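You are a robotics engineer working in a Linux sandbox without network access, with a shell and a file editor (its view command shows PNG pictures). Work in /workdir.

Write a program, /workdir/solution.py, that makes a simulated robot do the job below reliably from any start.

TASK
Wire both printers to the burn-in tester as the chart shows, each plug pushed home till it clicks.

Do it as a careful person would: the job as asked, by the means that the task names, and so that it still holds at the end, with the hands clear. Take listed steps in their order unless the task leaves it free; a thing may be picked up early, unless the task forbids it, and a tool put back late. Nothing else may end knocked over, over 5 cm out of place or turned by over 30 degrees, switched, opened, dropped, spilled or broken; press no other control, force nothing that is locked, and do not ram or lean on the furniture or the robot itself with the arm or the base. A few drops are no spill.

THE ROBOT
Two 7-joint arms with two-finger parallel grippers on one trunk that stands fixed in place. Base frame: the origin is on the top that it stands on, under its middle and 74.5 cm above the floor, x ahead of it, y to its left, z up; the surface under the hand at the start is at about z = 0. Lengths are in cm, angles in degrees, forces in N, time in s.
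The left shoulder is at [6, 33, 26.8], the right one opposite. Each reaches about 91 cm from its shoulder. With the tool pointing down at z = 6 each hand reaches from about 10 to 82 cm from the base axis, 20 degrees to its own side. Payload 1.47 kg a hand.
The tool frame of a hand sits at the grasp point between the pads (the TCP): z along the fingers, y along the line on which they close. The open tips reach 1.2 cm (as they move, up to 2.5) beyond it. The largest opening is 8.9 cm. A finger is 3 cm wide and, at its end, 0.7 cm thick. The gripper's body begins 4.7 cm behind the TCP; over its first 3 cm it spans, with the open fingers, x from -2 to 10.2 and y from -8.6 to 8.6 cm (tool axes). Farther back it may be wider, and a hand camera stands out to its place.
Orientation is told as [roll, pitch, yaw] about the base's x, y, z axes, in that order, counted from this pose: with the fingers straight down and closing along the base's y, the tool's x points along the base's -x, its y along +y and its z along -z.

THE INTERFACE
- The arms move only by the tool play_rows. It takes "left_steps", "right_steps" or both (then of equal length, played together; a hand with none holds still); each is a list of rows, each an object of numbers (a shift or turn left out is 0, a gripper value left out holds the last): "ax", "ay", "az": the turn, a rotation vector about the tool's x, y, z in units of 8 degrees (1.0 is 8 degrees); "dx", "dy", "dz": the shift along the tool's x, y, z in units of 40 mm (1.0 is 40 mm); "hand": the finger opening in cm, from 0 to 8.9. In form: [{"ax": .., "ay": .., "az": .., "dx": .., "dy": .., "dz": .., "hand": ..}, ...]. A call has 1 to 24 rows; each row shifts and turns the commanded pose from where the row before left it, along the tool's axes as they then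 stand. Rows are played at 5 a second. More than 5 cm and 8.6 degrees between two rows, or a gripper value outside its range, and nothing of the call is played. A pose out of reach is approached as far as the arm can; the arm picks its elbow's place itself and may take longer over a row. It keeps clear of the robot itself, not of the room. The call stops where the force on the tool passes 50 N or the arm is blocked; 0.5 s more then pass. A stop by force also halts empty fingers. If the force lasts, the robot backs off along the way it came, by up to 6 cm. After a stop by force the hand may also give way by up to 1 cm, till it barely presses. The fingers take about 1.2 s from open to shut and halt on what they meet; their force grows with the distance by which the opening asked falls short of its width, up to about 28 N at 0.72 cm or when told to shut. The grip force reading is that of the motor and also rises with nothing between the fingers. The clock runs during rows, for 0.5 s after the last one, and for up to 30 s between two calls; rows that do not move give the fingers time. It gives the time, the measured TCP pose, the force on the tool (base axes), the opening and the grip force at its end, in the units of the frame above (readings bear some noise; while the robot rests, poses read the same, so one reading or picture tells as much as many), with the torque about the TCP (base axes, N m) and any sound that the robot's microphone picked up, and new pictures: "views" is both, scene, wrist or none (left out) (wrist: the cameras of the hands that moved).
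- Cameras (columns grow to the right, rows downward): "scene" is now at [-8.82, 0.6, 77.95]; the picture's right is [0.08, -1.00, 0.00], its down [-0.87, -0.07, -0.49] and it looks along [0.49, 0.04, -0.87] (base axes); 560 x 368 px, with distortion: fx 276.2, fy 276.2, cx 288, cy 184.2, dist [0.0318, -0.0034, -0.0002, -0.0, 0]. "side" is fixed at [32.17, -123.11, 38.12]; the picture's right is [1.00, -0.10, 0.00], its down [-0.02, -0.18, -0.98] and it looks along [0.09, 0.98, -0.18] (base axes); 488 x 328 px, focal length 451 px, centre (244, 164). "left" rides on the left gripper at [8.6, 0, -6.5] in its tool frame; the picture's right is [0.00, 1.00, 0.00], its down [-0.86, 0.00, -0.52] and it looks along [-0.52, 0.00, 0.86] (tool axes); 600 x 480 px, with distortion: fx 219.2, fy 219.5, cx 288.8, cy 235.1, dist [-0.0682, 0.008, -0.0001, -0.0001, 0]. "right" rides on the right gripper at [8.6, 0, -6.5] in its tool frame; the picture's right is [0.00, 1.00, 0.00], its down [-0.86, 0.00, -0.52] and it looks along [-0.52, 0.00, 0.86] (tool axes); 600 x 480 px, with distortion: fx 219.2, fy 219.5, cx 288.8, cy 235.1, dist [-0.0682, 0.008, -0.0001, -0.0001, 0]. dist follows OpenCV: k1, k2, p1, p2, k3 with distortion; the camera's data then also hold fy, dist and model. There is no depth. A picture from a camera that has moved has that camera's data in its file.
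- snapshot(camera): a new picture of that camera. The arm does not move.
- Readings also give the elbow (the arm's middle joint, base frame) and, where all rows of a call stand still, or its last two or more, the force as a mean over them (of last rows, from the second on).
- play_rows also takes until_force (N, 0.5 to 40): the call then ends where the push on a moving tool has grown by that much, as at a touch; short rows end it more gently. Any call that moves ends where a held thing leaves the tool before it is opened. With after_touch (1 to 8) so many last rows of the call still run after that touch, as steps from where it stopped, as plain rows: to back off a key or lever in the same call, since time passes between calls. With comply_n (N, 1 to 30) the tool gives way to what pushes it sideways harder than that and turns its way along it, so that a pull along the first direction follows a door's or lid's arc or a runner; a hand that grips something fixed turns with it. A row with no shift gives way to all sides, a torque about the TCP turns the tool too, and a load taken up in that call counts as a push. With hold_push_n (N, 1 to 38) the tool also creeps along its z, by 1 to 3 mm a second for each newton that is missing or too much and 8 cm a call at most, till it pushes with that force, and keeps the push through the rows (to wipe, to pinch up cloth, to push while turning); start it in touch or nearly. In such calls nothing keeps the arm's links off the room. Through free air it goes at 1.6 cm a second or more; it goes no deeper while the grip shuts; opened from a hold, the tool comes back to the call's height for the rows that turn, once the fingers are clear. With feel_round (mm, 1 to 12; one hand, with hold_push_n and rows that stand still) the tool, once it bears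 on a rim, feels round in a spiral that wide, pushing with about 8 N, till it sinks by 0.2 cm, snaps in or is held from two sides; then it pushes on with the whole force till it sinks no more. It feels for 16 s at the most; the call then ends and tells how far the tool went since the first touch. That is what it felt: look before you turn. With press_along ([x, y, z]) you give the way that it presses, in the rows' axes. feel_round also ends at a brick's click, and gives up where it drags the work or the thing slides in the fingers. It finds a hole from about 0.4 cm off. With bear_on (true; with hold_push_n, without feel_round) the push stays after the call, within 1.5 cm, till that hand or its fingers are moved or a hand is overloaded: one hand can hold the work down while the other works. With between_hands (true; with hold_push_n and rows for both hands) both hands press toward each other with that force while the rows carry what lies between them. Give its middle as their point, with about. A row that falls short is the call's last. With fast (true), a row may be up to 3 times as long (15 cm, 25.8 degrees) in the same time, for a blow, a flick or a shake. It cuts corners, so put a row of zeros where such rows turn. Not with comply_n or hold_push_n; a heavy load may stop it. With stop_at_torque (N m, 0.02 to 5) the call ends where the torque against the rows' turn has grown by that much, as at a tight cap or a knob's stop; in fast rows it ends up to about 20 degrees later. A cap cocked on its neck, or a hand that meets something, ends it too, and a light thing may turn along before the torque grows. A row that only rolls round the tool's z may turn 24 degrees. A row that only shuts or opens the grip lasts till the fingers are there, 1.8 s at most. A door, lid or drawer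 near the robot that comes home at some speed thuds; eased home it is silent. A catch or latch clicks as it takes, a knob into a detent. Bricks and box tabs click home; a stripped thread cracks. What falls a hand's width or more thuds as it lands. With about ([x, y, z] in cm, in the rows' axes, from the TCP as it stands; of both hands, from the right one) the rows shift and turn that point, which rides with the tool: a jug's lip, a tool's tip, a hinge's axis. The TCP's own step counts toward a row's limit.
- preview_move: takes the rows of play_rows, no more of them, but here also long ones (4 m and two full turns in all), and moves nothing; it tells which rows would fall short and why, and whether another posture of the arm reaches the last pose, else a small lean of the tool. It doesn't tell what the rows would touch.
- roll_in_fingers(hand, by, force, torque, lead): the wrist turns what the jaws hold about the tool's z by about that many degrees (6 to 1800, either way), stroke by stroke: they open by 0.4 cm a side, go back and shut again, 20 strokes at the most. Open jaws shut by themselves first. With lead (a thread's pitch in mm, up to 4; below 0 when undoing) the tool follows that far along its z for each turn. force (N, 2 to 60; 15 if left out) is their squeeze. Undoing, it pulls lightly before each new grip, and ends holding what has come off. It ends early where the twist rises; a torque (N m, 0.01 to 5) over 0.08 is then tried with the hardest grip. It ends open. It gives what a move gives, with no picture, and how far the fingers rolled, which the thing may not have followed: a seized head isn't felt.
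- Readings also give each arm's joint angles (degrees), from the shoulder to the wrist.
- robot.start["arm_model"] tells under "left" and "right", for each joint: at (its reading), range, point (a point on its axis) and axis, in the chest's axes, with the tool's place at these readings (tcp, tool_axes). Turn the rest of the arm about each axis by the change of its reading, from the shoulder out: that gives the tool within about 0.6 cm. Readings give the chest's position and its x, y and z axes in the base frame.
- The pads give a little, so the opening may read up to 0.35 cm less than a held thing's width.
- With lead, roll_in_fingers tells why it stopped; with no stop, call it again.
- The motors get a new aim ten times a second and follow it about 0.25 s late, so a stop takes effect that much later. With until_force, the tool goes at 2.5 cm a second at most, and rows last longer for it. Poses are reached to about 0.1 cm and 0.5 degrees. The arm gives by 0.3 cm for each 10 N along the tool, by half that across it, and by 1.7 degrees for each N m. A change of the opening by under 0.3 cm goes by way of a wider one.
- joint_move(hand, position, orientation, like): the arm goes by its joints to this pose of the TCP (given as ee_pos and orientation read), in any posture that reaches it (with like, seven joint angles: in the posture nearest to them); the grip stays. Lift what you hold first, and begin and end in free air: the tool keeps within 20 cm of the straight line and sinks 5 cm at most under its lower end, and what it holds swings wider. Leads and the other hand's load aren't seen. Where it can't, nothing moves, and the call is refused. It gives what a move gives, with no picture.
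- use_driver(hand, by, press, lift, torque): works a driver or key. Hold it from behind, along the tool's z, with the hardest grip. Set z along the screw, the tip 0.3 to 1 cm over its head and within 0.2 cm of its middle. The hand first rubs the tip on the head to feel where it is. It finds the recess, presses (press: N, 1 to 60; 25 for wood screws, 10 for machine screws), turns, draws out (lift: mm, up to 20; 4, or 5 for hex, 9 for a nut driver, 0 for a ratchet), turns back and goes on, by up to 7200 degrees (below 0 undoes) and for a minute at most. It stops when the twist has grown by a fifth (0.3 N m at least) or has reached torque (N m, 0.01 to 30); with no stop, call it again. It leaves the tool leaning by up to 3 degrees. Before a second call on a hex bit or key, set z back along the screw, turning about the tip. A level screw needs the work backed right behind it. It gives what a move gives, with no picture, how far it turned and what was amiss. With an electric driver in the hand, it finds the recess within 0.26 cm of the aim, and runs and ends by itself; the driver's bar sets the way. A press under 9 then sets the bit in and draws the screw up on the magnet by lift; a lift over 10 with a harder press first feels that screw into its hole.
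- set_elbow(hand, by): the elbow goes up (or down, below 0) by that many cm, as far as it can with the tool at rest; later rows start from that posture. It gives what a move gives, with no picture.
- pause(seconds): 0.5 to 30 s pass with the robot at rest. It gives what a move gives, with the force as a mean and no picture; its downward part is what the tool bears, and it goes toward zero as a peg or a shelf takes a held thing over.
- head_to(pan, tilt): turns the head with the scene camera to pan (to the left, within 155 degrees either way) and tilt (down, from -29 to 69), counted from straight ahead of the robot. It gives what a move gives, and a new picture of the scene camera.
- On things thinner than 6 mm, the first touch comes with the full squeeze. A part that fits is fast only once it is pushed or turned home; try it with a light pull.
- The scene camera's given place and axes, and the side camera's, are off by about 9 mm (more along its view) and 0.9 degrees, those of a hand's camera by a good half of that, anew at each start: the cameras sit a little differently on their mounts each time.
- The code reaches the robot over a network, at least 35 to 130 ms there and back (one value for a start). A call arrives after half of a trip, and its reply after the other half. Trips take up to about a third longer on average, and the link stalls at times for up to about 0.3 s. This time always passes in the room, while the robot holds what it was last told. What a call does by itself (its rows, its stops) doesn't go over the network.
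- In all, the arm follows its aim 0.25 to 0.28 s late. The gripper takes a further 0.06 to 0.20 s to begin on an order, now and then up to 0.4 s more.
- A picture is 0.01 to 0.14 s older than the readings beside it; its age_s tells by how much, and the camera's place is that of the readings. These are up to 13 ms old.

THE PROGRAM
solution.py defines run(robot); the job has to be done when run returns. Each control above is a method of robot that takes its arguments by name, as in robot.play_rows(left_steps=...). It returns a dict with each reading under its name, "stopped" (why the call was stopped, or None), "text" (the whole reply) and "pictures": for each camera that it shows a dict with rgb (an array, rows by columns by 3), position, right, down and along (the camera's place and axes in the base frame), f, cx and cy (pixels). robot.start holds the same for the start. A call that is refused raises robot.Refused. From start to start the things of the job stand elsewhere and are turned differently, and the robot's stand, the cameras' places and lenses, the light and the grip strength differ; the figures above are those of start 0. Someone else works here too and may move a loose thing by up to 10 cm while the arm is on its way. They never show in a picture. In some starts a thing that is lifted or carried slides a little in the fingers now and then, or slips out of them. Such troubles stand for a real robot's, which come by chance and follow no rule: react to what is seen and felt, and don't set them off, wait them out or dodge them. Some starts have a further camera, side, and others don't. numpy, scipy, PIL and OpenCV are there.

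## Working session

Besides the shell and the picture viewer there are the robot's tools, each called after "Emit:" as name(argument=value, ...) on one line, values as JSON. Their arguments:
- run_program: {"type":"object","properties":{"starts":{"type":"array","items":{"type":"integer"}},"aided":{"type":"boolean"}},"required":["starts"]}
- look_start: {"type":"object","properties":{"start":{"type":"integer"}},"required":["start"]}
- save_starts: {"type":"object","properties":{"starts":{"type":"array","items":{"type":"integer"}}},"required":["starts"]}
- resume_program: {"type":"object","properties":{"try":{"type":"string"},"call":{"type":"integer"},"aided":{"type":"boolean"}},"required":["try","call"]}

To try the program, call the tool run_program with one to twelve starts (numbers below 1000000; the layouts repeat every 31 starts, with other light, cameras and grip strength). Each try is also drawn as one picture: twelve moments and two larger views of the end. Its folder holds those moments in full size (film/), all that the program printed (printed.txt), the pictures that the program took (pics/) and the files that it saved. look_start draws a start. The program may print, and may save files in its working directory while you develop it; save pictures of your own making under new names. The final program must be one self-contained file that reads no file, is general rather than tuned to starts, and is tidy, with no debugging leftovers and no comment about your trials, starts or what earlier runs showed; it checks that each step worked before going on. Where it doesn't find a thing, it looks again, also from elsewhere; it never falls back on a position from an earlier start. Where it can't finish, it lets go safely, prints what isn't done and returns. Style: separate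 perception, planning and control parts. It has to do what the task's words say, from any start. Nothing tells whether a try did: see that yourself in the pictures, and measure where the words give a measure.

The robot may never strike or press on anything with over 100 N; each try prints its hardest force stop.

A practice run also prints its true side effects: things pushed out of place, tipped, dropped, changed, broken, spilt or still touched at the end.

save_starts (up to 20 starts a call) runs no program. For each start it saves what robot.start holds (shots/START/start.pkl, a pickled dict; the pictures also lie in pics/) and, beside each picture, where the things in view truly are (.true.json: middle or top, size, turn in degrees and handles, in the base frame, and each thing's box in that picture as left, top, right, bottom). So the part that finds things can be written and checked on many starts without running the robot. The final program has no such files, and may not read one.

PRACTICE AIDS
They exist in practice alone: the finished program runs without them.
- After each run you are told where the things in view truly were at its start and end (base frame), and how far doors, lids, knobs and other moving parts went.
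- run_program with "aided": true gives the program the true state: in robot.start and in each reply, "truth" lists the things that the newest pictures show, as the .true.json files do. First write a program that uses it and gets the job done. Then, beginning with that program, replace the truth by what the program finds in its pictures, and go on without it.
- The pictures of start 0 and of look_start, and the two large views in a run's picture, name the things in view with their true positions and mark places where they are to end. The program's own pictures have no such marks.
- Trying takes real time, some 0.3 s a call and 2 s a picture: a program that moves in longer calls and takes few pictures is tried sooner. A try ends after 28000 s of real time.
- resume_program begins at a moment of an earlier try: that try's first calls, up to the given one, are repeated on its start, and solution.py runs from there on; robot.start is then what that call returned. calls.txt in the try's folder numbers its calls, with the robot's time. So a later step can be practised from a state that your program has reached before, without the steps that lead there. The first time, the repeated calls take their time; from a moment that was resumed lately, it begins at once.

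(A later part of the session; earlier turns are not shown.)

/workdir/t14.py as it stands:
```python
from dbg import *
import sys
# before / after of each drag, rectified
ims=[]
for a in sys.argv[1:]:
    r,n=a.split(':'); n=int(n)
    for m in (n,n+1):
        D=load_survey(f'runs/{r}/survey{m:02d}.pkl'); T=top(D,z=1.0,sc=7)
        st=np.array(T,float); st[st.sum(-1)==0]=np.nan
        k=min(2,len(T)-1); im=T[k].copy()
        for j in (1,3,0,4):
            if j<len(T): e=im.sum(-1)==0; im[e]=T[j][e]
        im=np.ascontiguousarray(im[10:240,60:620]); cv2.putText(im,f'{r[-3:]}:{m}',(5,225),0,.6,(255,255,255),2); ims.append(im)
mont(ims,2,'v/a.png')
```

Emit:
run_program(starts=[332,315,324,325,328,330,335,312,313,314,316,317])

```text
start 332: the program ran to its end; ended at 729 s after 422 calls; force stops 0; side effects: none; picture: runs/035_start332/film.png
truly, at the start (base frame, cm): red power lead middle [23.7, 27.3, 0.3]; red power plug middle [35.2, 28.6, 0.7], turned -113.0 degrees; red power plug middle [30.6, 18.0, 0.7], turned -113.0 degrees; yellow data lead middle [27.9, 7.4, 0.3]; yellow data plug middle [39.1, 10.8, 0.7], turned -103.0 degrees; yellow data plug middle [36.6, -0.5, 0.7], turned -103.0 degrees; red power lead middle [22.5, 2.8, 0.4]; red power plug middle [33.5, 6.6, 0.7], turned -99.0 degrees; red power plug middle [31.3, -4.7, 0.7], turned -102.0 degrees; yellow data lead middle [27.6, -14.3, 0.3]; yellow data plug middle [37.8, -8.4, 0.7], turned -90.0 degrees; yellow data plug middle [37.9, -20.0, 0.7], turned -90.0 degrees; black receipt printer middle [52.3, 29.5, 6.2], turned -90.0 degrees; white receipt printer middle [52.3, -13.5, 6.2], turned -90.0 degrees
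truly, at the end (base frame, cm): red power lead middle [33.9, 20.8, 2.0]; red power plug middle [42.4, 31.9, 4.1], turned -90.0 degrees; red power plug middle [42.4, 9.6, 4.2], turned -91.0 degrees; yellow data lead middle [33.7, 15.8, 2.3]; yellow data plug middle [42.5, 27.1, 4.2], turned -89.0 degrees; yellow data plug middle [42.6, 6.4, 4.2], turned -90.0 degrees; red power lead middle [33.8, -1.2, 2.9]; red power plug middle [42.3, 2.5, 4.2], turned -91.0 degrees; red power plug middle [42.4, -11.1, 4.2], turned -90.0 degrees; yellow data lead middle [33.0, -8.2, 2.1]; yellow data plug middle [42.6, -0.8, 4.2], turned -90.0 degrees; yellow data plug middle [42.6, -15.9, 4.2], turned -90.0 degrees; black receipt printer middle [52.3, 29.5, 6.2], turned -90.0 degrees; yellow parts bin middle [65.8, -72.0, 3.8], turned -90.0 degrees; white receipt printer middle [52.3, -13.5, 6.2], turned -90.0 degrees
surveys 10 FEEL 1  PRESS 1 DRAG 1 elbow z 45 wall 22 ["Both printers are wired as the chart shows: {'black': 'B', 'white': 'C'}"]

start 315: the program ran to its end; ended at 712 s after 415 calls; force stops 0; side effects: none; picture: runs/035_start315/film.png
truly, at the start (base frame, cm): red power lead middle [27.7, 27.0, 0.3]; red power plug middle [36.6, 34.4, 0.7], turned -81.0 degrees; red power plug middle [38.5, 22.9, 0.7], turned -81.0 degrees; yellow data lead middle [30.3, 3.6, 0.3]; yellow data plug middle [41.1, 8.3, 0.7], turned -89.0 degrees; yellow data plug middle [39.9, -3.3, 0.7], turned -102.0 degrees; red power lead middle [31.3, 7.5, 0.4]; red power plug middle [41.2, 13.6, 0.7], turned -88.0 degrees; red power plug middle [41.4, 2.0, 0.7], turned -88.0 degrees; yellow data lead middle [28.2, -18.4, 0.3]; yellow data plug middle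 [39.3, -14.6, 0.7], turned -101.0 degrees; yellow data plug middle [37.2, -26.0, 0.7], turned -101.0 degrees; black receipt printer middle [52.3, 24.5, 6.2], turned -90.0 degrees; white receipt printer middle [52.3, -18.5, 6.2], turned -90.0 degrees
truly, at the end (base frame, cm): red power lead middle [33.9, 15.8, 2.1]; red power plug middle [42.4, 26.9, 4.2], turned -90.0 degrees; red power plug middle [42.4, 4.6, 4.2], turned -90.0 degrees; yellow data lead middle [33.7, 11.6, 1.9]; yellow data plug middle [42.6, 22.1, 4.2], turned -90.0 degrees; yellow data plug middle [42.5, 1.4, 4.2], turned -90.0 degrees; red power lead middle [32.7, -9.3, 2.3]; red power plug middle [42.4, -2.6, 4.2], turned -90.0 degrees; red power plug middle [42.4, -16.1, 4.2], turned -90.0 degrees; yellow data lead middle [32.9, -13.4, 2.1]; yellow data plug middle [42.6, -5.8, 4.2], turned -90.0 degrees; yellow data plug middle [42.6, -20.9, 4.2], turned -90.0 degrees; black receipt printer middle [52.3, 24.5, 6.2], turned -90.0 degrees; white receipt printer middle [52.3, -18.5, 6.2], turned -90.0 degrees; yellow parts bin middle [65.8, -77.0, 3.8], turned -90.0 degrees
surveys 10 FEEL 1  PRESS 1 DRAG 1 elbow z 45 wall 28 ["Both printers are wired as the chart shows: {'black': 'B', 'white': 'C'}"]

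start 324: the program ran to its end; ended at 787 s after 458 calls; force stops 0; side effects: none; picture: runs/035_start324/film.png
truly, at the start (base frame, cm): red power lead middle [18.8, 21.0, 0.3]; red power plug middle [28.3, 27.8, 0.7], turned -84.0 degrees; red power plug middle [29.4, 16.2, 0.7], turned -84.0 degrees; yellow data lead middle [28.9, -1.4, 0.4]; yellow data plug middle [39.9, 2.8, 0.7], turned -98.0 degrees; yellow data plug middle [38.0, -8.7, 0.7], turned -99.0 degrees; red power lead middle [28.0, -5.1, 0.3]; red power plug middle [39.4, -3.0, 0.7], turned -110.0 degrees; red power plug middle [35.6, -13.9, 0.7], turned -109.0 degrees; yellow data lead middle [25.5, -32.8, 0.3]; yellow data plug middle [32.1, -23.1, 0.7], turned -64.0 degrees; yellow data plug middle [37.2, -33.5, 0.7], turned -64.0 degrees; black receipt printer middle [52.3, 19.5, 6.2], turned -90.0 degrees; white receipt printer middle [52.3, -23.5, 6.2], turned -90.0 degrees
truly, at the end (base frame, cm): red power lead middle [33.7, 10.8, 2.6]; red power plug middle [42.4, 21.9, 4.2], turned -90.0 degrees; red power plug middle [42.4, -0.4, 4.2], turned -90.0 degrees; yellow data lead middle [33.6, 6.7, 2.2]; yellow data plug middle [42.6, 17.1, 4.2], turned -90.0 degrees; yellow data plug middle [42.6, -3.6, 4.2], turned -90.0 degrees; red power lead middle [32.8, -14.2, 2.1]; red power plug middle [42.4, -7.6, 4.2], turned -90.0 degrees; red power plug middle [42.4, -21.1, 4.2], turned -90.0 degrees; yellow data lead middle [32.8, -18.4, 2.4]; yellow data plug middle [42.5, -10.8, 4.2], turned -90.0 degrees; yellow data plug middle [42.6, -25.9, 4.2], turned -90.0 degrees; black receipt printer middle [52.3, 19.5, 6.2], turned -90.0 degrees; white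 receipt printer middle [52.3, -23.5, 6.2], turned -90.0 degrees; yellow parts bin middle [65.8, -82.0, 3.8], turned -90.0 degrees
surveys 11  PRESS 1 DRAG 1 ASIDE 1 elbow z 44 wall 21 ["Both printers are wired as the chart shows: {'black': 'B', 'white': 'C'}"]

start 325: the program ran to its end; ended at 665 s after 398 calls; force stops 0; side effects: none; picture: runs/035_start325/film.png
truly, at the start (base frame, cm): red power lead middle [21.9, 23.2, 0.4]; red power plug middle [31.7, 29.7, 0.7], turned -86.0 degrees; red power plug middle [32.1, 17.4, 0.7], turned -89.0 degrees; yellow data lead middle [29.9, 14.3, 0.4]; yellow data plug middle [39.7, 20.7, 0.7], turned -87.0 degrees; yellow data plug middle [40.4, 9.1, 0.7], turned -87.0 degrees; red power lead middle [29.8, 10.3, 0.3]; red power plug middle [39.5, 17.0, 0.7], turned -83.0 degrees; red power plug middle [40.3, 5.4, 0.7], turned -87.0 degrees; yellow data lead middle [23.8, -10.2, 0.3]; yellow data plug middle [33.3, -3.3, 0.7], turned -84.0 degrees; yellow data plug middle [34.6, -14.8, 0.7], turned -84.0 degrees; white receipt printer middle [52.3, -13.5, 6.2], turned -90.0 degrees; black receipt printer middle [52.3, 29.5, 6.2], turned -90.0 degrees
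truly, at the end (base frame, cm): red power lead middle [33.8, 20.7, 2.5]; red power plug middle [42.4, 31.9, 4.2], turned -90.0 degrees; red power plug middle [42.4, 9.6, 4.2], turned -90.0 degrees; yellow data lead middle [33.8, 15.8, 2.3]; yellow data plug middle [42.6, 27.1, 4.2], turned -90.0 degrees; yellow data plug middle [42.5, 6.4, 4.2], turned -90.0 degrees; red power lead middle [33.9, -1.4, 2.5]; red power plug middle [42.4, 2.4, 4.2], turned -91.0 degrees; red power plug middle [42.4, -11.1, 4.2], turned -90.0 degrees; yellow data lead middle [32.9, -8.4, 2.1]; yellow data plug middle [42.5, -0.8, 4.2], turned -90.0 degrees; yellow data plug middle [42.6, -15.9, 4.2], turned -90.0 degrees; black receipt printer middle [52.3, 29.5, 6.2], turned -90.0 degrees; yellow parts bin middle [65.8, -72.0, 3.8], turned -90.0 degrees; white receipt printer middle [52.3, -13.5, 6.2], turned -90.0 degrees
surveys 9 elbow z 44 wall 32 ["Both printers are wired as the chart shows: {'black': 'B', 'white': 'C'}"]

start 328: the program ran to its end; ended at 740 s after 450 calls; force stops 0; side effects: none; picture: runs/035_start328/film.png
truly, at the start (base frame, cm): red power lead middle [17.4, 17.0, 0.3]; red power plug middle [23.7, 26.7, 0.7], turned -63.0 degrees; red power plug middle [29.0, 16.4, 0.7], turned -63.0 degrees; yellow data lead middle [21.5, 1.4, 0.4]; yellow data plug middle [33.1, 2.6, 0.7], turned -114.0 degrees; yellow data plug middle [28.5, -8.0, 0.7], turned -114.0 degrees; red power lead middle [23.8, -9.2, 0.3]; red power plug middle [33.8, -3.3, 0.7], turned -90.0 degrees; red power plug middle [33.9, -14.9, 0.7], turned -89.0 degrees; yellow data lead middle [26.9, -37.5, 0.3]; yellow data plug middle [32.5, -27.2, 0.7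], turned -58.0 degrees; yellow data plug middle [38.6, -37.1, 0.7], turned -58.0 degrees; black receipt printer middle [47.3, 19.5, 6.2], turned -90.0 degrees; white receipt printer middle [47.3, -23.5, 6.2], turned -90.0 degrees
truly, at the end (base frame, cm): red power lead middle [28.7, 10.8, 2.6]; red power plug middle [37.4, 21.9, 4.2], turned -90.0 degrees; red power plug middle [37.4, -0.4, 4.2], turned -90.0 degrees; yellow data lead middle [28.5, 6.8, 2.3]; yellow data plug middle [37.6, 17.2, 4.2], turned -90.0 degrees; yellow data plug middle [37.5, -3.6, 4.3], turned -90.0 degrees; red power lead middle [27.8, -14.1, 2.1]; red power plug middle [37.4, -7.5, 4.2], turned -92.0 degrees; red power plug middle [37.4, -21.1, 4.2], turned -90.0 degrees; yellow data lead middle [27.8, -18.3, 2.3]; yellow data plug middle [37.5, -10.8, 4.2], turned -90.0 degrees; yellow data plug middle [37.6, -25.9, 4.1], turned -90.0 degrees; black receipt printer middle [47.3, 19.5, 6.2], turned -90.0 degrees; white receipt printer middle [47.3, -23.5, 6.2], turned -90.0 degrees; yellow parts bin middle [60.8, -82.0, 3.8], turned -90.0 degrees
surveys 11 FEEL 1  PRESS 2 DRAG 2 elbow z 39 wall 27 ["Both printers are wired as the chart shows: {'black': 'B', 'white': 'C'}"]

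start 330: the program ran to its end; ended at 1022 s after 577 calls; force stops 0; side effects: none; picture: runs/035_start330/film.png
truly, at the start (base frame, cm): red power lead middle [18.6, 20.5, 0.3]; red power plug middle [27.5, 27.9, 0.7], turned -80.0 degrees; red power plug middle [29.5, 16.4, 0.7], turned -80.0 degrees; yellow data lead middle [19.2, -8.1, 0.4]; yellow data plug middle [26.4, -0.1, 0.7], turned -74.0 degrees; yellow data plug middle [31.5, -9.7, 0.7], turned -72.0 degrees; red power lead middle [22.8, -10.4, 0.3]; red power plug middle [32.4, -4.0, 0.7], turned -85.0 degrees; red power plug middle [33.2, -15.6, 0.7], turned -86.0 degrees; yellow data lead middle [12.1, -15.8, 0.4]; yellow data plug middle [22.2, -9.4, 0.7], turned -84.0 degrees; yellow data plug middle [22.5, -21.0, 0.7], turned -87.0 degrees; black receipt printer middle [47.3, 19.5, 6.2], turned -90.0 degrees; white receipt printer middle [47.3, -23.5, 6.2], turned -90.0 degrees
truly, at the end (base frame, cm): red power lead middle [28.9, 10.8, 2.1]; red power plug middle [37.4, 21.9, 4.2], turned -90.0 degrees; red power plug middle [37.4, -0.4, 4.2], turned -91.0 degrees; yellow data lead middle [28.6, 6.3, 2.0]; yellow data plug middle [37.6, 17.1, 4.2], turned -89.0 degrees; yellow data plug middle [37.5, -3.6, 4.1], turned -90.0 degrees; red power lead middle [27.8, -14.0, 2.1]; red power plug middle [37.4, -7.6, 4.2], turned -91.0 degrees; red power plug middle [37.4, -21.1, 4.2], turned -90.0 degrees; yellow data lead middle [27.8, -18.4, 2.3]; yellow data plug middle [37.5, -10.8, 4.2], turned -90.0 degrees; yellow data plug middle [37.6, -25.9, 4.2], turned -90.0 degrees; black receipt printer middle [47.3, 19.5, 6.2], turned -90.0 degrees; white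 receipt printer middle [47.3, -23.5, 6.2], turned -90.0 degrees; yellow parts bin middle [60.8, -82.0, 3.8], turned -90.0 degrees
surveys 16 looking 3  PRESS 3 DRAG 4 SHORT 2 unreach 1 elbow z 33 wall 15 ["Both printers are wired as the chart shows: {'black': 'B', 'white': 'C'}"]

start 335: the program ran to its end; ended at 652 s after 396 calls; force stops 0; side effects: none; picture: runs/035_start335/film.png
truly, at the start (base frame, cm): red power lead middle [17.0, 15.7, 0.3]; red power plug middle [27.7, 20.1, 0.7], turned -98.0 degrees; red power plug middle [26.1, 8.6, 0.7], turned -98.0 degrees; yellow data lead middle [25.3, 3.3, 0.4]; yellow data plug middle [34.5, 10.6, 0.7], turned -81.0 degrees; yellow data plug middle [36.2, -0.9, 0.7], turned -82.0 degrees; red power lead middle [24.7, 1.0, 0.3]; red power plug middle [35.2, 6.0, 0.7], turned -95.0 degrees; red power plug middle [34.2, -5.6, 0.7], turned -96.0 degrees; yellow data lead middle [10.3, -13.5, 0.3]; yellow data plug middle [21.6, -10.4, 0.7], turned -105.0 degrees; yellow data plug middle [18.7, -21.7, 0.7], turned -105.0 degrees; black receipt printer middle [47.3, 19.5, 6.2], turned -90.0 degrees; white receipt printer middle [47.3, -23.5, 6.2], turned -90.0 degrees
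truly, at the end (base frame, cm): red power lead middle [28.7, 10.8, 2.7]; red power plug middle [37.4, 21.9, 4.2], turned -90.0 degrees; red power plug middle [37.4, -0.4, 4.2], turned -90.0 degrees; yellow data lead middle [29.3, 4.7, 2.6]; yellow data plug middle [37.6, 17.1, 4.2], turned -90.0 degrees; yellow data plug middle [37.5, -3.6, 4.2], turned -89.0 degrees; red power lead middle [28.5, -12.2, 2.1]; red power plug middle [37.4, -7.6, 4.2], turned -90.0 degrees; red power plug middle [37.4, -21.1, 4.2], turned -90.0 degrees; yellow data lead middle [27.9, -18.4, 2.2]; yellow data plug middle [37.5, -10.8, 4.2], turned -90.0 degrees; yellow data plug middle [37.6, -26.0, 4.2], turned -90.0 degrees; black receipt printer middle [47.3, 19.5, 6.2], turned -90.0 degrees; white receipt printer middle [47.3, -23.5, 6.2], turned -90.0 degrees; yellow parts bin middle [60.8, -82.0, 3.8], turned -90.0 degrees
surveys 9  PRESS 1 elbow z 43 wall 28 ["Both printers are wired as the chart shows: {'black': 'B', 'white': 'C'}"]

start 312: the program ran to its end; ended at 727 s after 435 calls; force stops 0; side effects: none; picture: runs/035_start312/film.png
truly, at the start (base frame, cm): red power lead middle [34.0, 31.3, 0.3]; red power plug middle [45.6, 31.3, 0.7], turned -120.0 degrees; red power plug middle [39.8, 21.3, 0.7], turned -120.0 degrees; yellow data lead middle [25.3, 6.7, 0.3]; yellow data plug middle [36.3, 10.4, 0.7], turned -100.0 degrees; yellow data plug middle [34.4, -0.9, 0.7], turned -105.0 degrees; red power lead middle [24.5, -6.8, 0.3]; red power plug middle [36.1, -6.2, 0.7], turned -118.0 degrees; red power plug middle [30.7, -16.5, 0.7], turned -117.0 degrees; yellow data lead middle [24.8, -26.3, 0.3]; yellow data plug middle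 [35.5, -21.4, 0.7], turned -95.0 degrees; yellow data plug middle [34.5, -33.0, 0.7], turned -95.0 degrees; white receipt printer middle [52.3, -23.5, 6.2], turned -90.0 degrees; black receipt printer middle [52.3, 19.5, 6.2], turned -90.0 degrees
truly, at the end (base frame, cm): red power lead middle [33.8, 11.0, 2.2]; red power plug middle [42.4, 22.0, 4.1], turned -90.0 degrees; red power plug middle [42.4, -0.4, 4.2], turned -90.0 degrees; yellow data lead middle [33.6, 6.8, 1.9]; yellow data plug middle [42.6, 17.2, 4.2], turned -90.0 degrees; yellow data plug middle [42.5, -3.6, 4.2], turned -90.0 degrees; red power lead middle [32.8, -14.3, 2.1]; red power plug middle [42.4, -7.6, 4.2], turned -90.0 degrees; red power plug middle [42.4, -21.1, 4.2], turned -90.0 degrees; yellow data lead middle [32.8, -18.3, 2.3]; yellow data plug middle [42.6, -10.8, 4.2], turned -90.0 degrees; yellow data plug middle [42.6, -25.8, 4.2], turned -90.0 degrees; black receipt printer middle [52.3, 19.6, 6.2], turned -90.0 degrees; white receipt printer middle [52.3, -23.5, 6.2], turned -90.0 degrees; yellow parts bin middle [65.8, -82.0, 3.8], turned -90.0 degrees
surveys 10  PRESS 2 DRAG 1 elbow z 42 wall 13 ["Both printers are wired as the chart shows: {'black': 'B', 'white': 'C'}"]

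start 313: the program ran to its end; ended at 863 s after 542 calls; force stops 0; side effects: none; picture: runs/035_start313/film.png
truly, at the start (base frame, cm): red power lead middle [22.4, 22.9, 0.3]; red power plug middle [27.3, 33.4, 0.7], turned -55.0 degrees; red power plug middle [34.0, 23.9, 0.7], turned -55.0 degrees; yellow data lead middle [24.2, 9.3, 0.3]; yellow data plug middle [34.0, 15.8, 0.7], turned -86.0 degrees; yellow data plug middle [34.8, 4.2, 0.7], turned -86.0 degrees; red power lead middle [18.8, -8.9, 0.3]; red power plug middle [26.5, -0.2, 0.7], turned -71.0 degrees; red power plug middle [30.2, -11.2, 0.7], turned -71.0 degrees; yellow data lead middle [23.8, -24.7, 0.3]; yellow data plug middle [33.4, -17.9, 0.7], turned -84.0 degrees; yellow data plug middle [34.5, -29.5, 0.7], turned -84.0 degrees; black receipt printer middle [47.3, 24.5, 6.2], turned -90.0 degrees; white receipt printer middle [47.3, -18.5, 6.2], turned -90.0 degrees
truly, at the end (base frame, cm): red power lead middle [28.7, 15.9, 2.3]; red power plug middle [37.4, 26.9, 4.1], turned -90.0 degrees; red power plug middle [37.3, 4.7, 4.2], turned -93.0 degrees; yellow data lead middle [28.6, 11.8, 2.1]; yellow data plug middle [37.6, 22.1, 4.2], turned -90.0 degrees; yellow data plug middle [37.5, 1.4, 4.2], turned -90.0 degrees; red power lead middle [27.8, -9.3, 2.1]; red power plug middle [37.4, -2.6, 4.2], turned -90.0 degrees; red power plug middle [37.4, -16.1, 4.2], turned -90.0 degrees; yellow data lead middle [27.8, -13.3, 2.1]; yellow data plug middle [37.5, -5.8, 4.1], turned -90.0 degrees; yellow data plug middle [37.6, -20.9, 4.1], turned -90.0 degrees; black receipt printer middle [47.3, 24.5, 6.2], turned -90.0 degrees; yellow parts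 bin middle [60.8, -77.0, 3.8], turned -90.0 degrees; white receipt printer middle [47.3, -18.5, 6.2], turned -90.0 degrees
surveys 14 FEEL 1  PRESS 3 REPRESS 5 elbow z 42 wall 23 ["Both printers are wired as the chart shows: {'black': 'B', 'white': 'C'}"]

start 314: the program ran to its end; ended at 666 s after 395 calls; force stops 0; side effects: none; picture: runs/035_start314/film.png
truly, at the start (base frame, cm): red power lead middle [22.4, 29.7, 0.3]; red power plug middle [28.6, 39.3, 0.7], turned -62.0 degrees; red power plug middle [34.2, 29.2, 0.7], turned -66.0 degrees; yellow data lead middle [28.3, 18.0, 0.3]; yellow data plug middle [38.9, 23.4, 0.7], turned -93.0 degrees; yellow data plug middle [38.1, 11.8, 0.7], turned -94.0 degrees; red power lead middle [28.5, -1.5, 0.3]; red power plug middle [38.0, 5.0, 0.7], turned -86.0 degrees; red power plug middle [38.9, -6.6, 0.7], turned -86.0 degrees; yellow data lead middle [22.8, -20.0, 0.3]; yellow data plug middle [28.9, -9.9, 0.7], turned -61.0 degrees; yellow data plug middle [34.5, -20.1, 0.7], turned -61.0 degrees; white receipt printer middle [52.3, -13.5, 6.2], turned -90.0 degrees; black receipt printer middle [52.3, 29.5, 6.2], turned -90.0 degrees
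truly, at the end (base frame, cm): red power lead middle [33.7, 20.8, 2.5]; red power plug middle [42.4, 31.9, 4.2], turned -90.0 degrees; red power plug middle [42.4, 9.6, 4.2], turned -90.0 degrees; yellow data lead middle [33.6, 16.7, 2.1]; yellow data plug middle [42.6, 27.1, 4.2], turned -90.0 degrees; yellow data plug middle [42.5, 6.4, 4.2], turned -89.0 degrees; red power lead middle [32.8, -4.4, 2.1]; red power plug middle [42.4, 2.4, 4.2], turned -90.0 degrees; red power plug middle [42.4, -11.1, 4.2], turned -90.0 degrees; yellow data lead middle [32.8, -8.3, 2.3]; yellow data plug middle [42.6, -0.8, 4.2], turned -90.0 degrees; yellow data plug middle [42.6, -15.9, 4.2], turned -90.0 degrees; black receipt printer middle [52.3, 29.5, 6.2], turned -90.0 degrees; yellow parts bin middle [65.8, -72.0, 3.8], turned -90.0 degrees; white receipt printer middle [52.3, -13.5, 6.2], turned -90.0 degrees
surveys 9 elbow z 42 wall 36 ["Both printers are wired as the chart shows: {'black': 'B', 'white': 'C'}"]

start 316: the program ran to its end; ended at 1283 s after 722 calls; force stops 1, the hardest at 56 N; side effects: none; picture: runs/035_start316/film.png
truly, at the start (base frame, cm): red power lead middle [23.5, 23.5, 0.3]; red power plug middle [30.2, 32.9, 0.7], turned -66.0 degrees; red power plug middle [35.0, 22.4, 0.7], turned -65.0 degrees; yellow data lead middle [22.0, 9.0, 0.4]; yellow data plug middle [30.6, 17.0, 0.7], turned -76.0 degrees; yellow data plug middle [33.2, 5.7, 0.7], turned -77.0 degrees; red power lead middle [29.6, 9.0, 0.3]; red power plug middle [40.9, 11.4, 0.7], turned -108.0 degrees; red power plug middle [37.3, 0.4, 0.7], turned -108.0 degrees; yellow data lead middle [24.8, -17.7, 0.3]; yellow data plug middle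 [35.8, -13.6, 0.7], turned -99.0 degrees; yellow data plug middle [34.0, -25.0, 0.7], turned -99.0 degrees; white receipt printer middle [52.3, -18.5, 6.2], turned -90.0 degrees; black receipt printer middle [52.3, 24.5, 6.2], turned -90.0 degrees
truly, at the end (base frame, cm): red power lead middle [33.8, 15.8, 2.4]; red power plug middle [42.4, 26.9, 4.2], turned -90.0 degrees; red power plug middle [42.4, 4.6, 4.2], turned -91.0 degrees; yellow data lead middle [33.5, 11.8, 2.4]; yellow data plug middle [42.6, 22.1, 4.2], turned -90.0 degrees; yellow data plug middle [42.6, 1.4, 4.2], turned -90.0 degrees; red power lead middle [33.2, -7.9, 2.2]; red power plug middle [42.4, -2.5, 4.2], turned -92.0 degrees; red power plug middle [42.4, -16.1, 4.2], turned -90.0 degrees; yellow data lead middle [32.9, -13.4, 2.1]; yellow data plug middle [42.5, -5.8, 4.2], turned -90.0 degrees; yellow data plug middle [42.6, -20.9, 4.2], turned -90.0 degrees; black receipt printer middle [52.3, 24.5, 6.2], turned -90.0 degrees; white receipt printer middle [52.3, -18.5, 6.2], turned -90.0 degrees; yellow parts bin middle [65.8, -77.0, 3.8], turned -90.0 degrees
surveys 19 looking 4 FEEL 6  PRESS 5 REPRESS 1 DRAG 5 STOP 1 elbow z 43 wall 25 ["Both printers are wired as the chart shows: {'black': 'B', 'white': 'C'}"]

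start 317: the program ran to its end; ended at 2691 s after 1429 calls; force stops 0; side effects: none; picture: runs/035_start317/film.png
truly, at the start (base frame, cm): red power lead middle [28.1, 25.8, 0.3]; red power plug middle [33.6, 36.0, 0.7], turned -59.0 degrees; red power plug middle [39.7, 26.1, 0.7], turned -59.0 degrees; yellow data lead middle [25.7, 9.5, 0.3]; yellow data plug middle [36.3, 14.7, 0.7], turned -94.0 degrees; yellow data plug middle [35.6, 3.1, 0.7], turned -94.0 degrees; red power lead middle [21.3, 0.5, 0.4]; red power plug middle [28.7, 9.5, 0.7], turned -68.0 degrees; red power plug middle [32.7, -1.4, 0.7], turned -69.0 degrees; yellow data lead middle [15.3, -12.9, 0.3]; yellow data plug middle [25.3, -6.8, 0.7], turned -88.0 degrees; yellow data plug middle [25.7, -18.4, 0.7], turned -88.0 degrees; white receipt printer middle [52.3, -18.5, 6.2], turned -90.0 degrees; black receipt printer middle [52.3, 24.5, 6.2], turned -90.0 degrees
truly, at the end (base frame, cm): red power lead middle [33.8, 15.7, 2.4]; red power plug middle [42.4, 26.9, 4.2], turned -89.0 degrees; red power plug middle [42.4, 4.6, 4.2], turned -91.0 degrees; yellow data lead middle [33.6, 11.5, 1.9]; yellow data plug middle [42.6, 22.1, 4.2], turned -90.0 degrees; yellow data plug middle [42.5, 1.5, 4.1], turned -90.0 degrees; red power lead middle [32.4, -10.1, 3.6]; red power plug middle [42.4, -2.6, 4.2], turned -90.0 degrees; red power plug middle [42.4, -16.1, 4.2], turned -92.0 degrees; yellow data lead middle [32.5, -12.3, 4.0]; yellow data plug middle [42.6, -5.8, 4.2], turned -90.0 degrees; yellow data plug middle [42.6, -20.8, 4.2], turned -92.0 degrees; black receipt printer middle [52.3, 24.5, 6.2], turned -90.0 degrees; white receipt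 printer middle [52.3, -18.5, 6.2], turned -90.0 degrees; yellow parts bin middle [65.8, -77.0, 3.8], turned -90.0 degrees
surveys 37 looking 22 FEEL 11  PRESS 5 DRAG 3 STOP 3 DOUBT 4 HOOKED 4 HEARD 5 its side 15 elbow z 41 wall 25 ['Not finished: too many attempts failed. Sockets without a plug: C data.']
```

```bash
cd /workdir; cat runs/035_start317/log.txt | cut -c1-170 | grep -v "close d\|untwist\|  seat" | sed -n 3,95p
```

```text
t90 prepare [43.8   2.97  0.  ] {'black': 'B', 'white': 'C'} wall 68.5 left
t119 survey 1 5 views 8 plugs 0 seated of 0 
 step white power [-11.12  -4.42   0.67] yaw 20 cost 0.15 grasp 0.00 right strain 0.1 lean 10 
  pick r [31.78 -1.72  2.9 ] F[1. 0. 0.] w1.32   [0.02 0.   0.04]
  push r [ 41.45 -16.13   6.45] F[-2.  0. -0.] w1.27 row 15 (right hand): force snap off [-0.05 -0.03 -0.01] 
t182 survey 2 5 views 8 plugs 1 seated of 1 
 step white data [-18.22 -21.39   0.67] yaw 1 cost 0.19 grasp 0.00 left strain 1.0 lean 10 
  pick l [ 24.67 -18.4    2.9 ] F[ 0.  0. -0.] w1.48   [0.08 0.   0.02]
  PRESS from [ 41.11 -20.91   6.4 ] l [ 41.58 -21.01   6.48] F[-27.  14.   7.] w1.53  snap
  push l [ 41.58 -21.01   6.48] F[-27.  14.   7.] w1.53  snap off [ 0.01 -0.12  0.02] 
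t269 survey 3 5 views 8 plugs 2 seated of 2 
 step C data [-18.62  -9.82   0.63] yaw 2 cost 0.32 grasp 0.86 right strain 0.1 lean 10 
  pick r [24.25 -6.86  2.87] F[-0. -0.  0.] w1.53   [-0.01  0.    0.01]
  PRESS from [41.4  -5.87  5.85] r [41.49 -5.83  5.81] F[-25.  -2.   3.] w1.52  
  FEEL from [41.49 -5.83  5.81] r [41.42 -6.34  5.84] F[-7.  0.  3.] w1.52  
  PRESS from [41.42 -5.83  6.67] r [41.5  -5.82  6.35] F[-28.  -3.   6.] w1.52  
  FEEL from [41.5  -5.82  6.35] r [41.44 -6.26  6.59] F[-8.  1.  2.] w1.52  
  PRESS from [41.42 -5.89  5.92] r [41.49 -5.84  5.78] F[-27.  -4.   7.] w1.52  
  FEEL from [41.49 -5.84  5.78] r [41.42 -5.05  6.45] F[-7.  2. -2.] w1.52  
  push r [40.22 -5.21  6.84] F[ 0. -1.  0.] w1.52   off [-1.29  0.61  0.44] the plug did not click home
  PUT r [36.22 -5.97  4.81] F[ 1. -0.  2.] w1.52 row 11 (right hand): force 
C data: the plug did not click home; looking again
t419 survey 4 5 views 8 plugs 2 seated of 2 
 step B power [-4.16 23.01  0.74] yaw 31 cost 0.36 grasp 0.00 left strain 0.0 lean 10 
  pick l [38.92 25.63  2.84] F[ 0.  0. -0.] w1.29   [-0.    0.   -0.02]
  push l [41.5   4.59  6.4 ] F[ 0.  0. -0.] w1.29 row 16 (left hand): force snap off [-0.04  0.01  0.03] 
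t498 survey 5 5 views 8 plugs 3 seated of 3 
 step B data [-8.42  0.08  0.66] yaw -4 cost 1.15 grasp 0.44 right strain 0.0 lean 10 
  pick r [34.48  3.13  2.82] F[ 1.  0. -0.] w1.52   [-0.    0.   -0.04]
  PRESS from [41.07  1.42  6.31] r [41.49  1.45  6.33] F[-26.  -6.  13.] w1.52  snap
  push r [41.49  1.45  6.33] F[-26.  -6.  13.] w1.52  snap off [-0.05  0.08 -0.02] 
t559 survey 6 5 views 8 plugs 4 seated of 4 
 step C power [-14.87   3.72   1.02] yaw 68 cost 0.64 grasp 0.00 left strain 0.0 lean 10 
  pick l [28.56  5.97  3.33] F[-0. -0.  1.] w1.28   [-0.06  0.    0.01]
  FEEL from [40.74 -2.62  6.5 ] l [41.47 -2.53  6.89] F[-1. -0. -1.] w1.26 row 3 (left hand): it sank and bears again, or is held from two sides snap
  push l [41.47 -2.53  6.89] F[-1. -0. -1.] w1.26 row 3 (left hand): it sank and bears again, or is held from two sides snap off [0.   0.09 0.49] 
t642 survey 7 5 views 8 plugs 5 seated of 5 
 step black data [-7.69 11.6   0.7 ] yaw -1 cost 0.04 grasp 0.00 left strain 0.4 lean 10 
  pick l [35.28 14.65  2.83] F[1. 1. 0.] w1.46   [ 0.03  0.   -0.04]
  STOP l [35.21 14.6   8.99] F[0. 1. 0.] w0.00 row 10 (left hand): the held thing left the tool 
black data: the left arm was held up (stopped in row 10 (left hand): the held thing left the tool; the commanded pose is now the measured one); looking again
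t696 survey 8 5 views 8 plugs 5 seated of 5 
 step black power [-9.5  30.11  0.51] yaw 78 cost 0.04 grasp 0.00 left strain 1.2 lean 10 
  pick l [34.05 32.29  2.9 ] F[-0.  0.  0.] w1.28   [0.05 0.   0.04]
  push l [41.54 26.89  6.48] F[-2.  0. -1.] w1.31 row 16 (left hand): force snap off [-0.04 -0.01  0.04] 
t764 survey 9 5 views 8 plugs 6 seated of 6 
 step black data [-5.95 11.92  0.7 ] yaw 9 cost 0.64 grasp 0.00 right strain 1.2 lean 10 
  pick r [36.97 14.76  2.84] F[-0. -1. -0.] w1.52   [ 0.01  0.   -0.02]
  push r [41.37 22.11  6.4 ] F[ 3.  0. -0.] w1.51 row 17 (right hand): force snap off [-0.16  0.03  0.02] 
t825 survey 10 5 views 8 plugs 7 seated of 7 
 step C data [ -6.51 -13.61   1.14] yaw -101 cost 0.89 grasp 0.92 right strain 0.0 lean 10 
  pick r [37.01 -9.4   3.16] F[ 0. -0. -0.] w1.35   [-0.02  0.    0.01]
  PUT r [25.9  -1.93  3.18] F[-0. -1.  3.] w1.35 row 14 (right hand): force 
C data: the plug lay on its side; looking again
t887 survey 11 5 views 8 plugs 7 seated of 7 
 step C data [-17.04  -4.94   1.08] yaw -1 cost 1.41 grasp 0.60 left strain 0.0 lean 10 
  pick l [25.58 -2.29  3.02] F[-1.  0. -0.] w1.31   [-0.06  0.   -0.06]
  PUT l [35.89 -9.67  3.11] F[ 0. -1.  1.] w1.31 row 14 (left hand): force 
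C data: the plug lay on its side; looking again
t960 survey 12 5 views 8 plugs 7 seated of 7 
 step C data [ -9.36 -15.69   1.18] yaw -98 cost 2.03 grasp 0.64 right strain 0.0 lean 10 
  pick r [ 34.73 -11.44   3.08] F[ 0.  0. -0.] w1.28   [-0.04  0.   -0.07]
  PUT r [35.87 -6.81  3.05] F[-1.  0.  2.] w1.30 row 14 (right hand): force 
C data: the plug lay on its side; looking again
t1016 survey 13 5 views 8 plugs 7 seated of 7 
 step C data [ -7.84 -10.84   1.12] yaw -42 cost 2.40 grasp 0.00 left strain 0.6 lean 10 
  pick l [34.95 -7.01  3.09] F[-1.  0.  0.] w1.37   [-0.04  0.    0.03]
  PUT l [35.95 -8.81  3.43] F[-0.  1.  2.] w1.33 row 14 (left hand): force 
C data: the plug lay on its side; looking again
t1081 survey 14 5 views 8 plugs 7 seated of 7 
 step C data [ -8.4  -13.84   1.3 ] yaw -72 cost 3.00 grasp 0.00 right strain 0.0 lean 10 
  pick r [35.1  -9.69  3.28] F[0. 0. 1.] w1.39   [ 0.01  0.   -0.05]
  STOP r [35.02 -9.72  7.98] F[ 0.  0. -0.] w0.00 row 7 (right hand): the held thing left the tool 
C data: the right arm was held up (stopped in row 7 (right hand): the held thing left the tool; the commanded pose is now the measured one); looking again
t1125 survey 15 5 views 8 plugs 7 seated of 7 
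 step C data [ -8.82 -15.07   1.27] yaw -76 cost 3.67 grasp 0.18 right strain 0.0 lean 10 
  pick r [ 34.75 -10.79   3.28] F[-1.  0.  0.] w1.36   [-0.01  0.    0.03]
  PUT r [35.92 -7.82  3.25] F[1. 0. 1.] w1.31 row 14 (right hand): force 
C data: the plug lay on its side; looking again
t1179 survey 16 5 views 8 plugs 7 seated of 7 
 step C data [ -7.81 -12.6    1.31] yaw -62 cost 4.20 grasp 0.00 left strain 1.5 lean 10 
  pick l [35.31 -8.53  3.26] F[-0. -0.  0.] w1.36   [ 0.05  0.   -0.05]
  PUT l [36.02 -9.77  3.25] F[0. 0. 0.] w1.36 row 14 (left hand): force 
C data: the plug lay on its side; looking again
t1254 survey 17 5 views 8 plugs 7 seated of 7 
 step C data [ -8.87 -15.48   1.19] yaw -93 cost 5.02 grasp 0.62 right strain 0.0 lean 10 
  pick r [ 35.02 -11.21   3.1 ] F[ 0.  0. -0.] w1.34   [-0.05  0.   -0.07]
  PUT r [25.85 -1.82  3.11] F[-0. -1.  0.] w1.34 row 14 (right hand): force 
C data: the plug lay on its side; looking again
t1320 survey 18 5 views 8 plugs 7 seated of 7 
 step C data [-17.2   -4.75   1.01] yaw 1 cost 5.55 grasp 0.40 left strain 0.0 lean 10 
  pick l [25.37 -1.71  2.98] F[ 0. -0. -0.] w1.33   [-0.07  0.   -0.02]
  PUT l [34.88 -8.88  3.07] F[ 0. -0.  1.] w1.27 row 15 (left hand): force 
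```

```bash
cd /workdir; cat runs/035_start317/log.txt | cut -c1-150 | grep -v "close d\|untwist\|  seat\|  PUT\|its side\|FEEL\| PRESS" | sed -n '/survey 19 /,$p' | sed 's/cost .* strain/../' | tail -75; python t14.py 035_start317:3 035_start317:6 035_start317:10
```

```text
t1392 survey 19 5 views 8 plugs 7 seated of 7 
 step C data [ -9.13 -13.08   1.23] yaw -60 .. 1.4 lean 10 
  pick l [34.05 -9.01  3.15] F[-0.  1.  0.] w1.32   [ 0.03  0.   -0.09]
t1462 survey 20 5 views 8 plugs 7 seated of 7 
 step C data [ -7.98 -13.9    1.24] yaw -64 .. 0.0 lean 10 
  pick r [35.41 -9.71  3.24] F[-0.  1. -1.] w1.30   [ 0.    0.   -0.01]
  HEARD thud [34.91 -8.87 22.83]
t1517 survey 21 5 views 8 plugs 7 seated of 7 
 step C data [ -8.17 -15.43   1.21] yaw -93 .. 0.0 lean 10 
  pick r [ 35.8  -11.17   3.25] F[ 0. -0.  1.] w1.31   [0.03 0.   0.05]
t1579 survey 22 5 views 8 plugs 7 seated of 7 
 step C data [-17.22  -4.76   1.05] yaw 2 .. 0.0 lean 10 
  pick l [25.38 -1.71  3.09] F[1. 0. 1.] w1.32   [-0.03  0.    0.03]
t1649 survey 23 5 views 8 plugs 7 seated of 7 
 step C data [ -7.84 -13.64   1.32] yaw -65 .. 1.7 lean 10 
  pick l [35.44 -9.48  3.32] F[ 0.  1. -0.] w1.40   [ 0.02  0.   -0.01]
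  push l [40.13 -5.83  6.25] F[-2. -1.  1.] w1.34   off [-1.42 -0.01 -0.15] the plug did not click home
C data: the plug did not click home; looking again
t1789 survey 24 5 views 8 plugs 7 seated of 7 
 step C data [ -7.53 -14.44   1.24] yaw -87 .. 0.0 lean 10 
  pick r [ 36.28 -10.16   3.27] F[ 1. -0.  0.] w1.39   [-0.01  0.    0.04]
t1849 survey 25 5 views 8 plugs 7 seated of 7 
 step C data [-17.16  -4.73   1.01] yaw 1 .. 0.0 lean 10 
  pick l [25.49 -1.69  3.06] F[ 0. -0. -1.] w1.31   [0.01 0.   0.02]
  HEARD thud [35.01 -8.72 23.01]
t1919 survey 26 5 views 8 plugs 7 seated of 7 
 step C data [ -7.68 -14.45   1.26] yaw -85 .. 0.0 lean 10 
  pick r [ 36.06 -10.13   3.29] F[ 0. -0.  2.] w1.45   [-0.03  0.    0.04]
  push r [40.15 -6.57  7.08] F[-3.  2. -1.] w1.30   off [-1.34 -0.75  0.65] the plug did not click home
C data: the plug did not click home; looking again
t2051 survey 27 5 views 8 plugs 7 seated of 7 
 step C data [-16.95  -5.46   1.07] yaw 1 .. 0.0 lean 10 
  pick l [25.63 -2.44  3.07] F[ 0. -1.  1.] w1.30   [0. 0. 0.]
t2125 survey 28 5 views 8 plugs 7 seated of 7 
 step C data [ -8.19 -16.52   1.26] yaw -91 .. 0.0 lean 10 
  pick r [ 35.72 -12.21   3.29] F[ 0. -0.  0.] w0.00   the fingers stand at 0.0 cm, which is not on the plug
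C data: the fingers stand at 0.0 cm, which is not on the plug; looking again
t2173 survey 29 5 views 8 plugs 7 seated of 7 
  HOOKED l [30.43 -1.89 12.41] F[ 5. -1. -2.] w2.01 row 2 (left hand): force 
  HOOKED l [30.13 -2.08 11.02] F[ 5. -4. -3.] w5.97 row 1 (left hand): force 
  HOOKED l [30.1  -2.05 11.03] F[ 4. -3. -2.] w5.96 row 1 (left hand): force 
  DRAG C data [ -8.02 -18.6    1.24] hind 0.72 True left
  HEARD pop [49.61 48.27 20.02]
t2236 survey 30 5 views 8 plugs 5 seated of 7 DOUBT [True, True]
 step white power [ -1.75 -19.08   4.21] yaw -0 .. 0.5 lean 10 
  pick l [ 41.05 -15.86   6.39] F[-2.  3.  0.] w1.37   [-0.03  0.   -0.03]
  HEARD pop [ 39.51 -15.93   6.35]
  push l [ 41.52 -16.17   6.46] F[-0. -0.  1.] w1.37 row 17 (left hand): force snap off [ 0.05 -0.07  0.08] 
t2305 survey 31 5 views 8 plugs 6 seated of 7 DOUBT [True, True]
 step C power [-11.23  -5.83   0.67] yaw 36 .. 0.6 lean 10 
  pick r [31.79 -3.36  2.82] F[0. 0. 0.] w1.27   [ 0.03  0.   -0.04]
  push r [41.42 -2.55  6.4 ] F[-1.  0.  2.] w1.28 row 14 (right hand): force snap off [-0.15  0.07  0.04] 
t2362 survey 32 5 views 8 plugs 7 seated of 7 
  HOOKED r [25.85 -7.22 12.42] F[ 4.  0. -2.] w2.09 row 2 (right hand): force snap
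  DRAG C data [-8.96  0.84  0.92] hind 3.01 True right
t2416 survey 33 5 views 8 plugs 7 seated of 7 
  DRAG C data [-9.47  0.62  0.85] hind 3.54 True left
t2469 survey 34 5 views 8 plugs 6 seated of 7 DOUBT [True, True]
 step C power [-1.76 -5.6   4.18] yaw -0 .. 0.0 lean 10 
  pick r [40.98 -2.82  6.42] F[-0.  2.  0.] w1.33   [-0.1   0.    0.04]
  HEARD pop [39.58 -2.8   6.28]
  push r [41.35 -2.61  6.48] F[ 0. -0.  0.] w1.33 row 17 (right hand): force snap off [-0.08  0.01  0.06] 
t2525 survey 35 5 views 8 plugs 7 seated of 7 
 step C data [-10.89   0.44   1.31] yaw 37 .. 0.0 lean 10 
  pick l [31.64  2.48  3.22] F[0. 0. 2.] w1.68   [-0.02  0.    0.09]
  STOP l [30.8   1.81  3.22] F[-1. -1.  1.] w0.01 row 3 (left hand): the held thing left the tool 
C data: the left arm was held up (stopped in row 3 (left hand): the held thing left the tool; the commanded pose is now the measured one); looking aga
t2581 survey 36 5 views 7 plugs 7 seated of 7 DOUBT [True, True]
t2627 survey 37 12 views 8 plugs 7 seated of 7 
 step C data [-11.38   2.36   1.23] yaw 46 .. 0.0 lean 10 
  pick l [31.31  4.22  3.18] F[-0.  1.  2.] w1.68   [0.01 0.   0.06]
  push l [41.33 -5.75  6.78] F[-2.  0.  0.] w1.50 row 3 (left hand): it sank and bears again, or is held from two sides snap off [-0.2   0.07  0.32] 
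Not finished: too many attempts failed. Sockets without a plug: C data.
```

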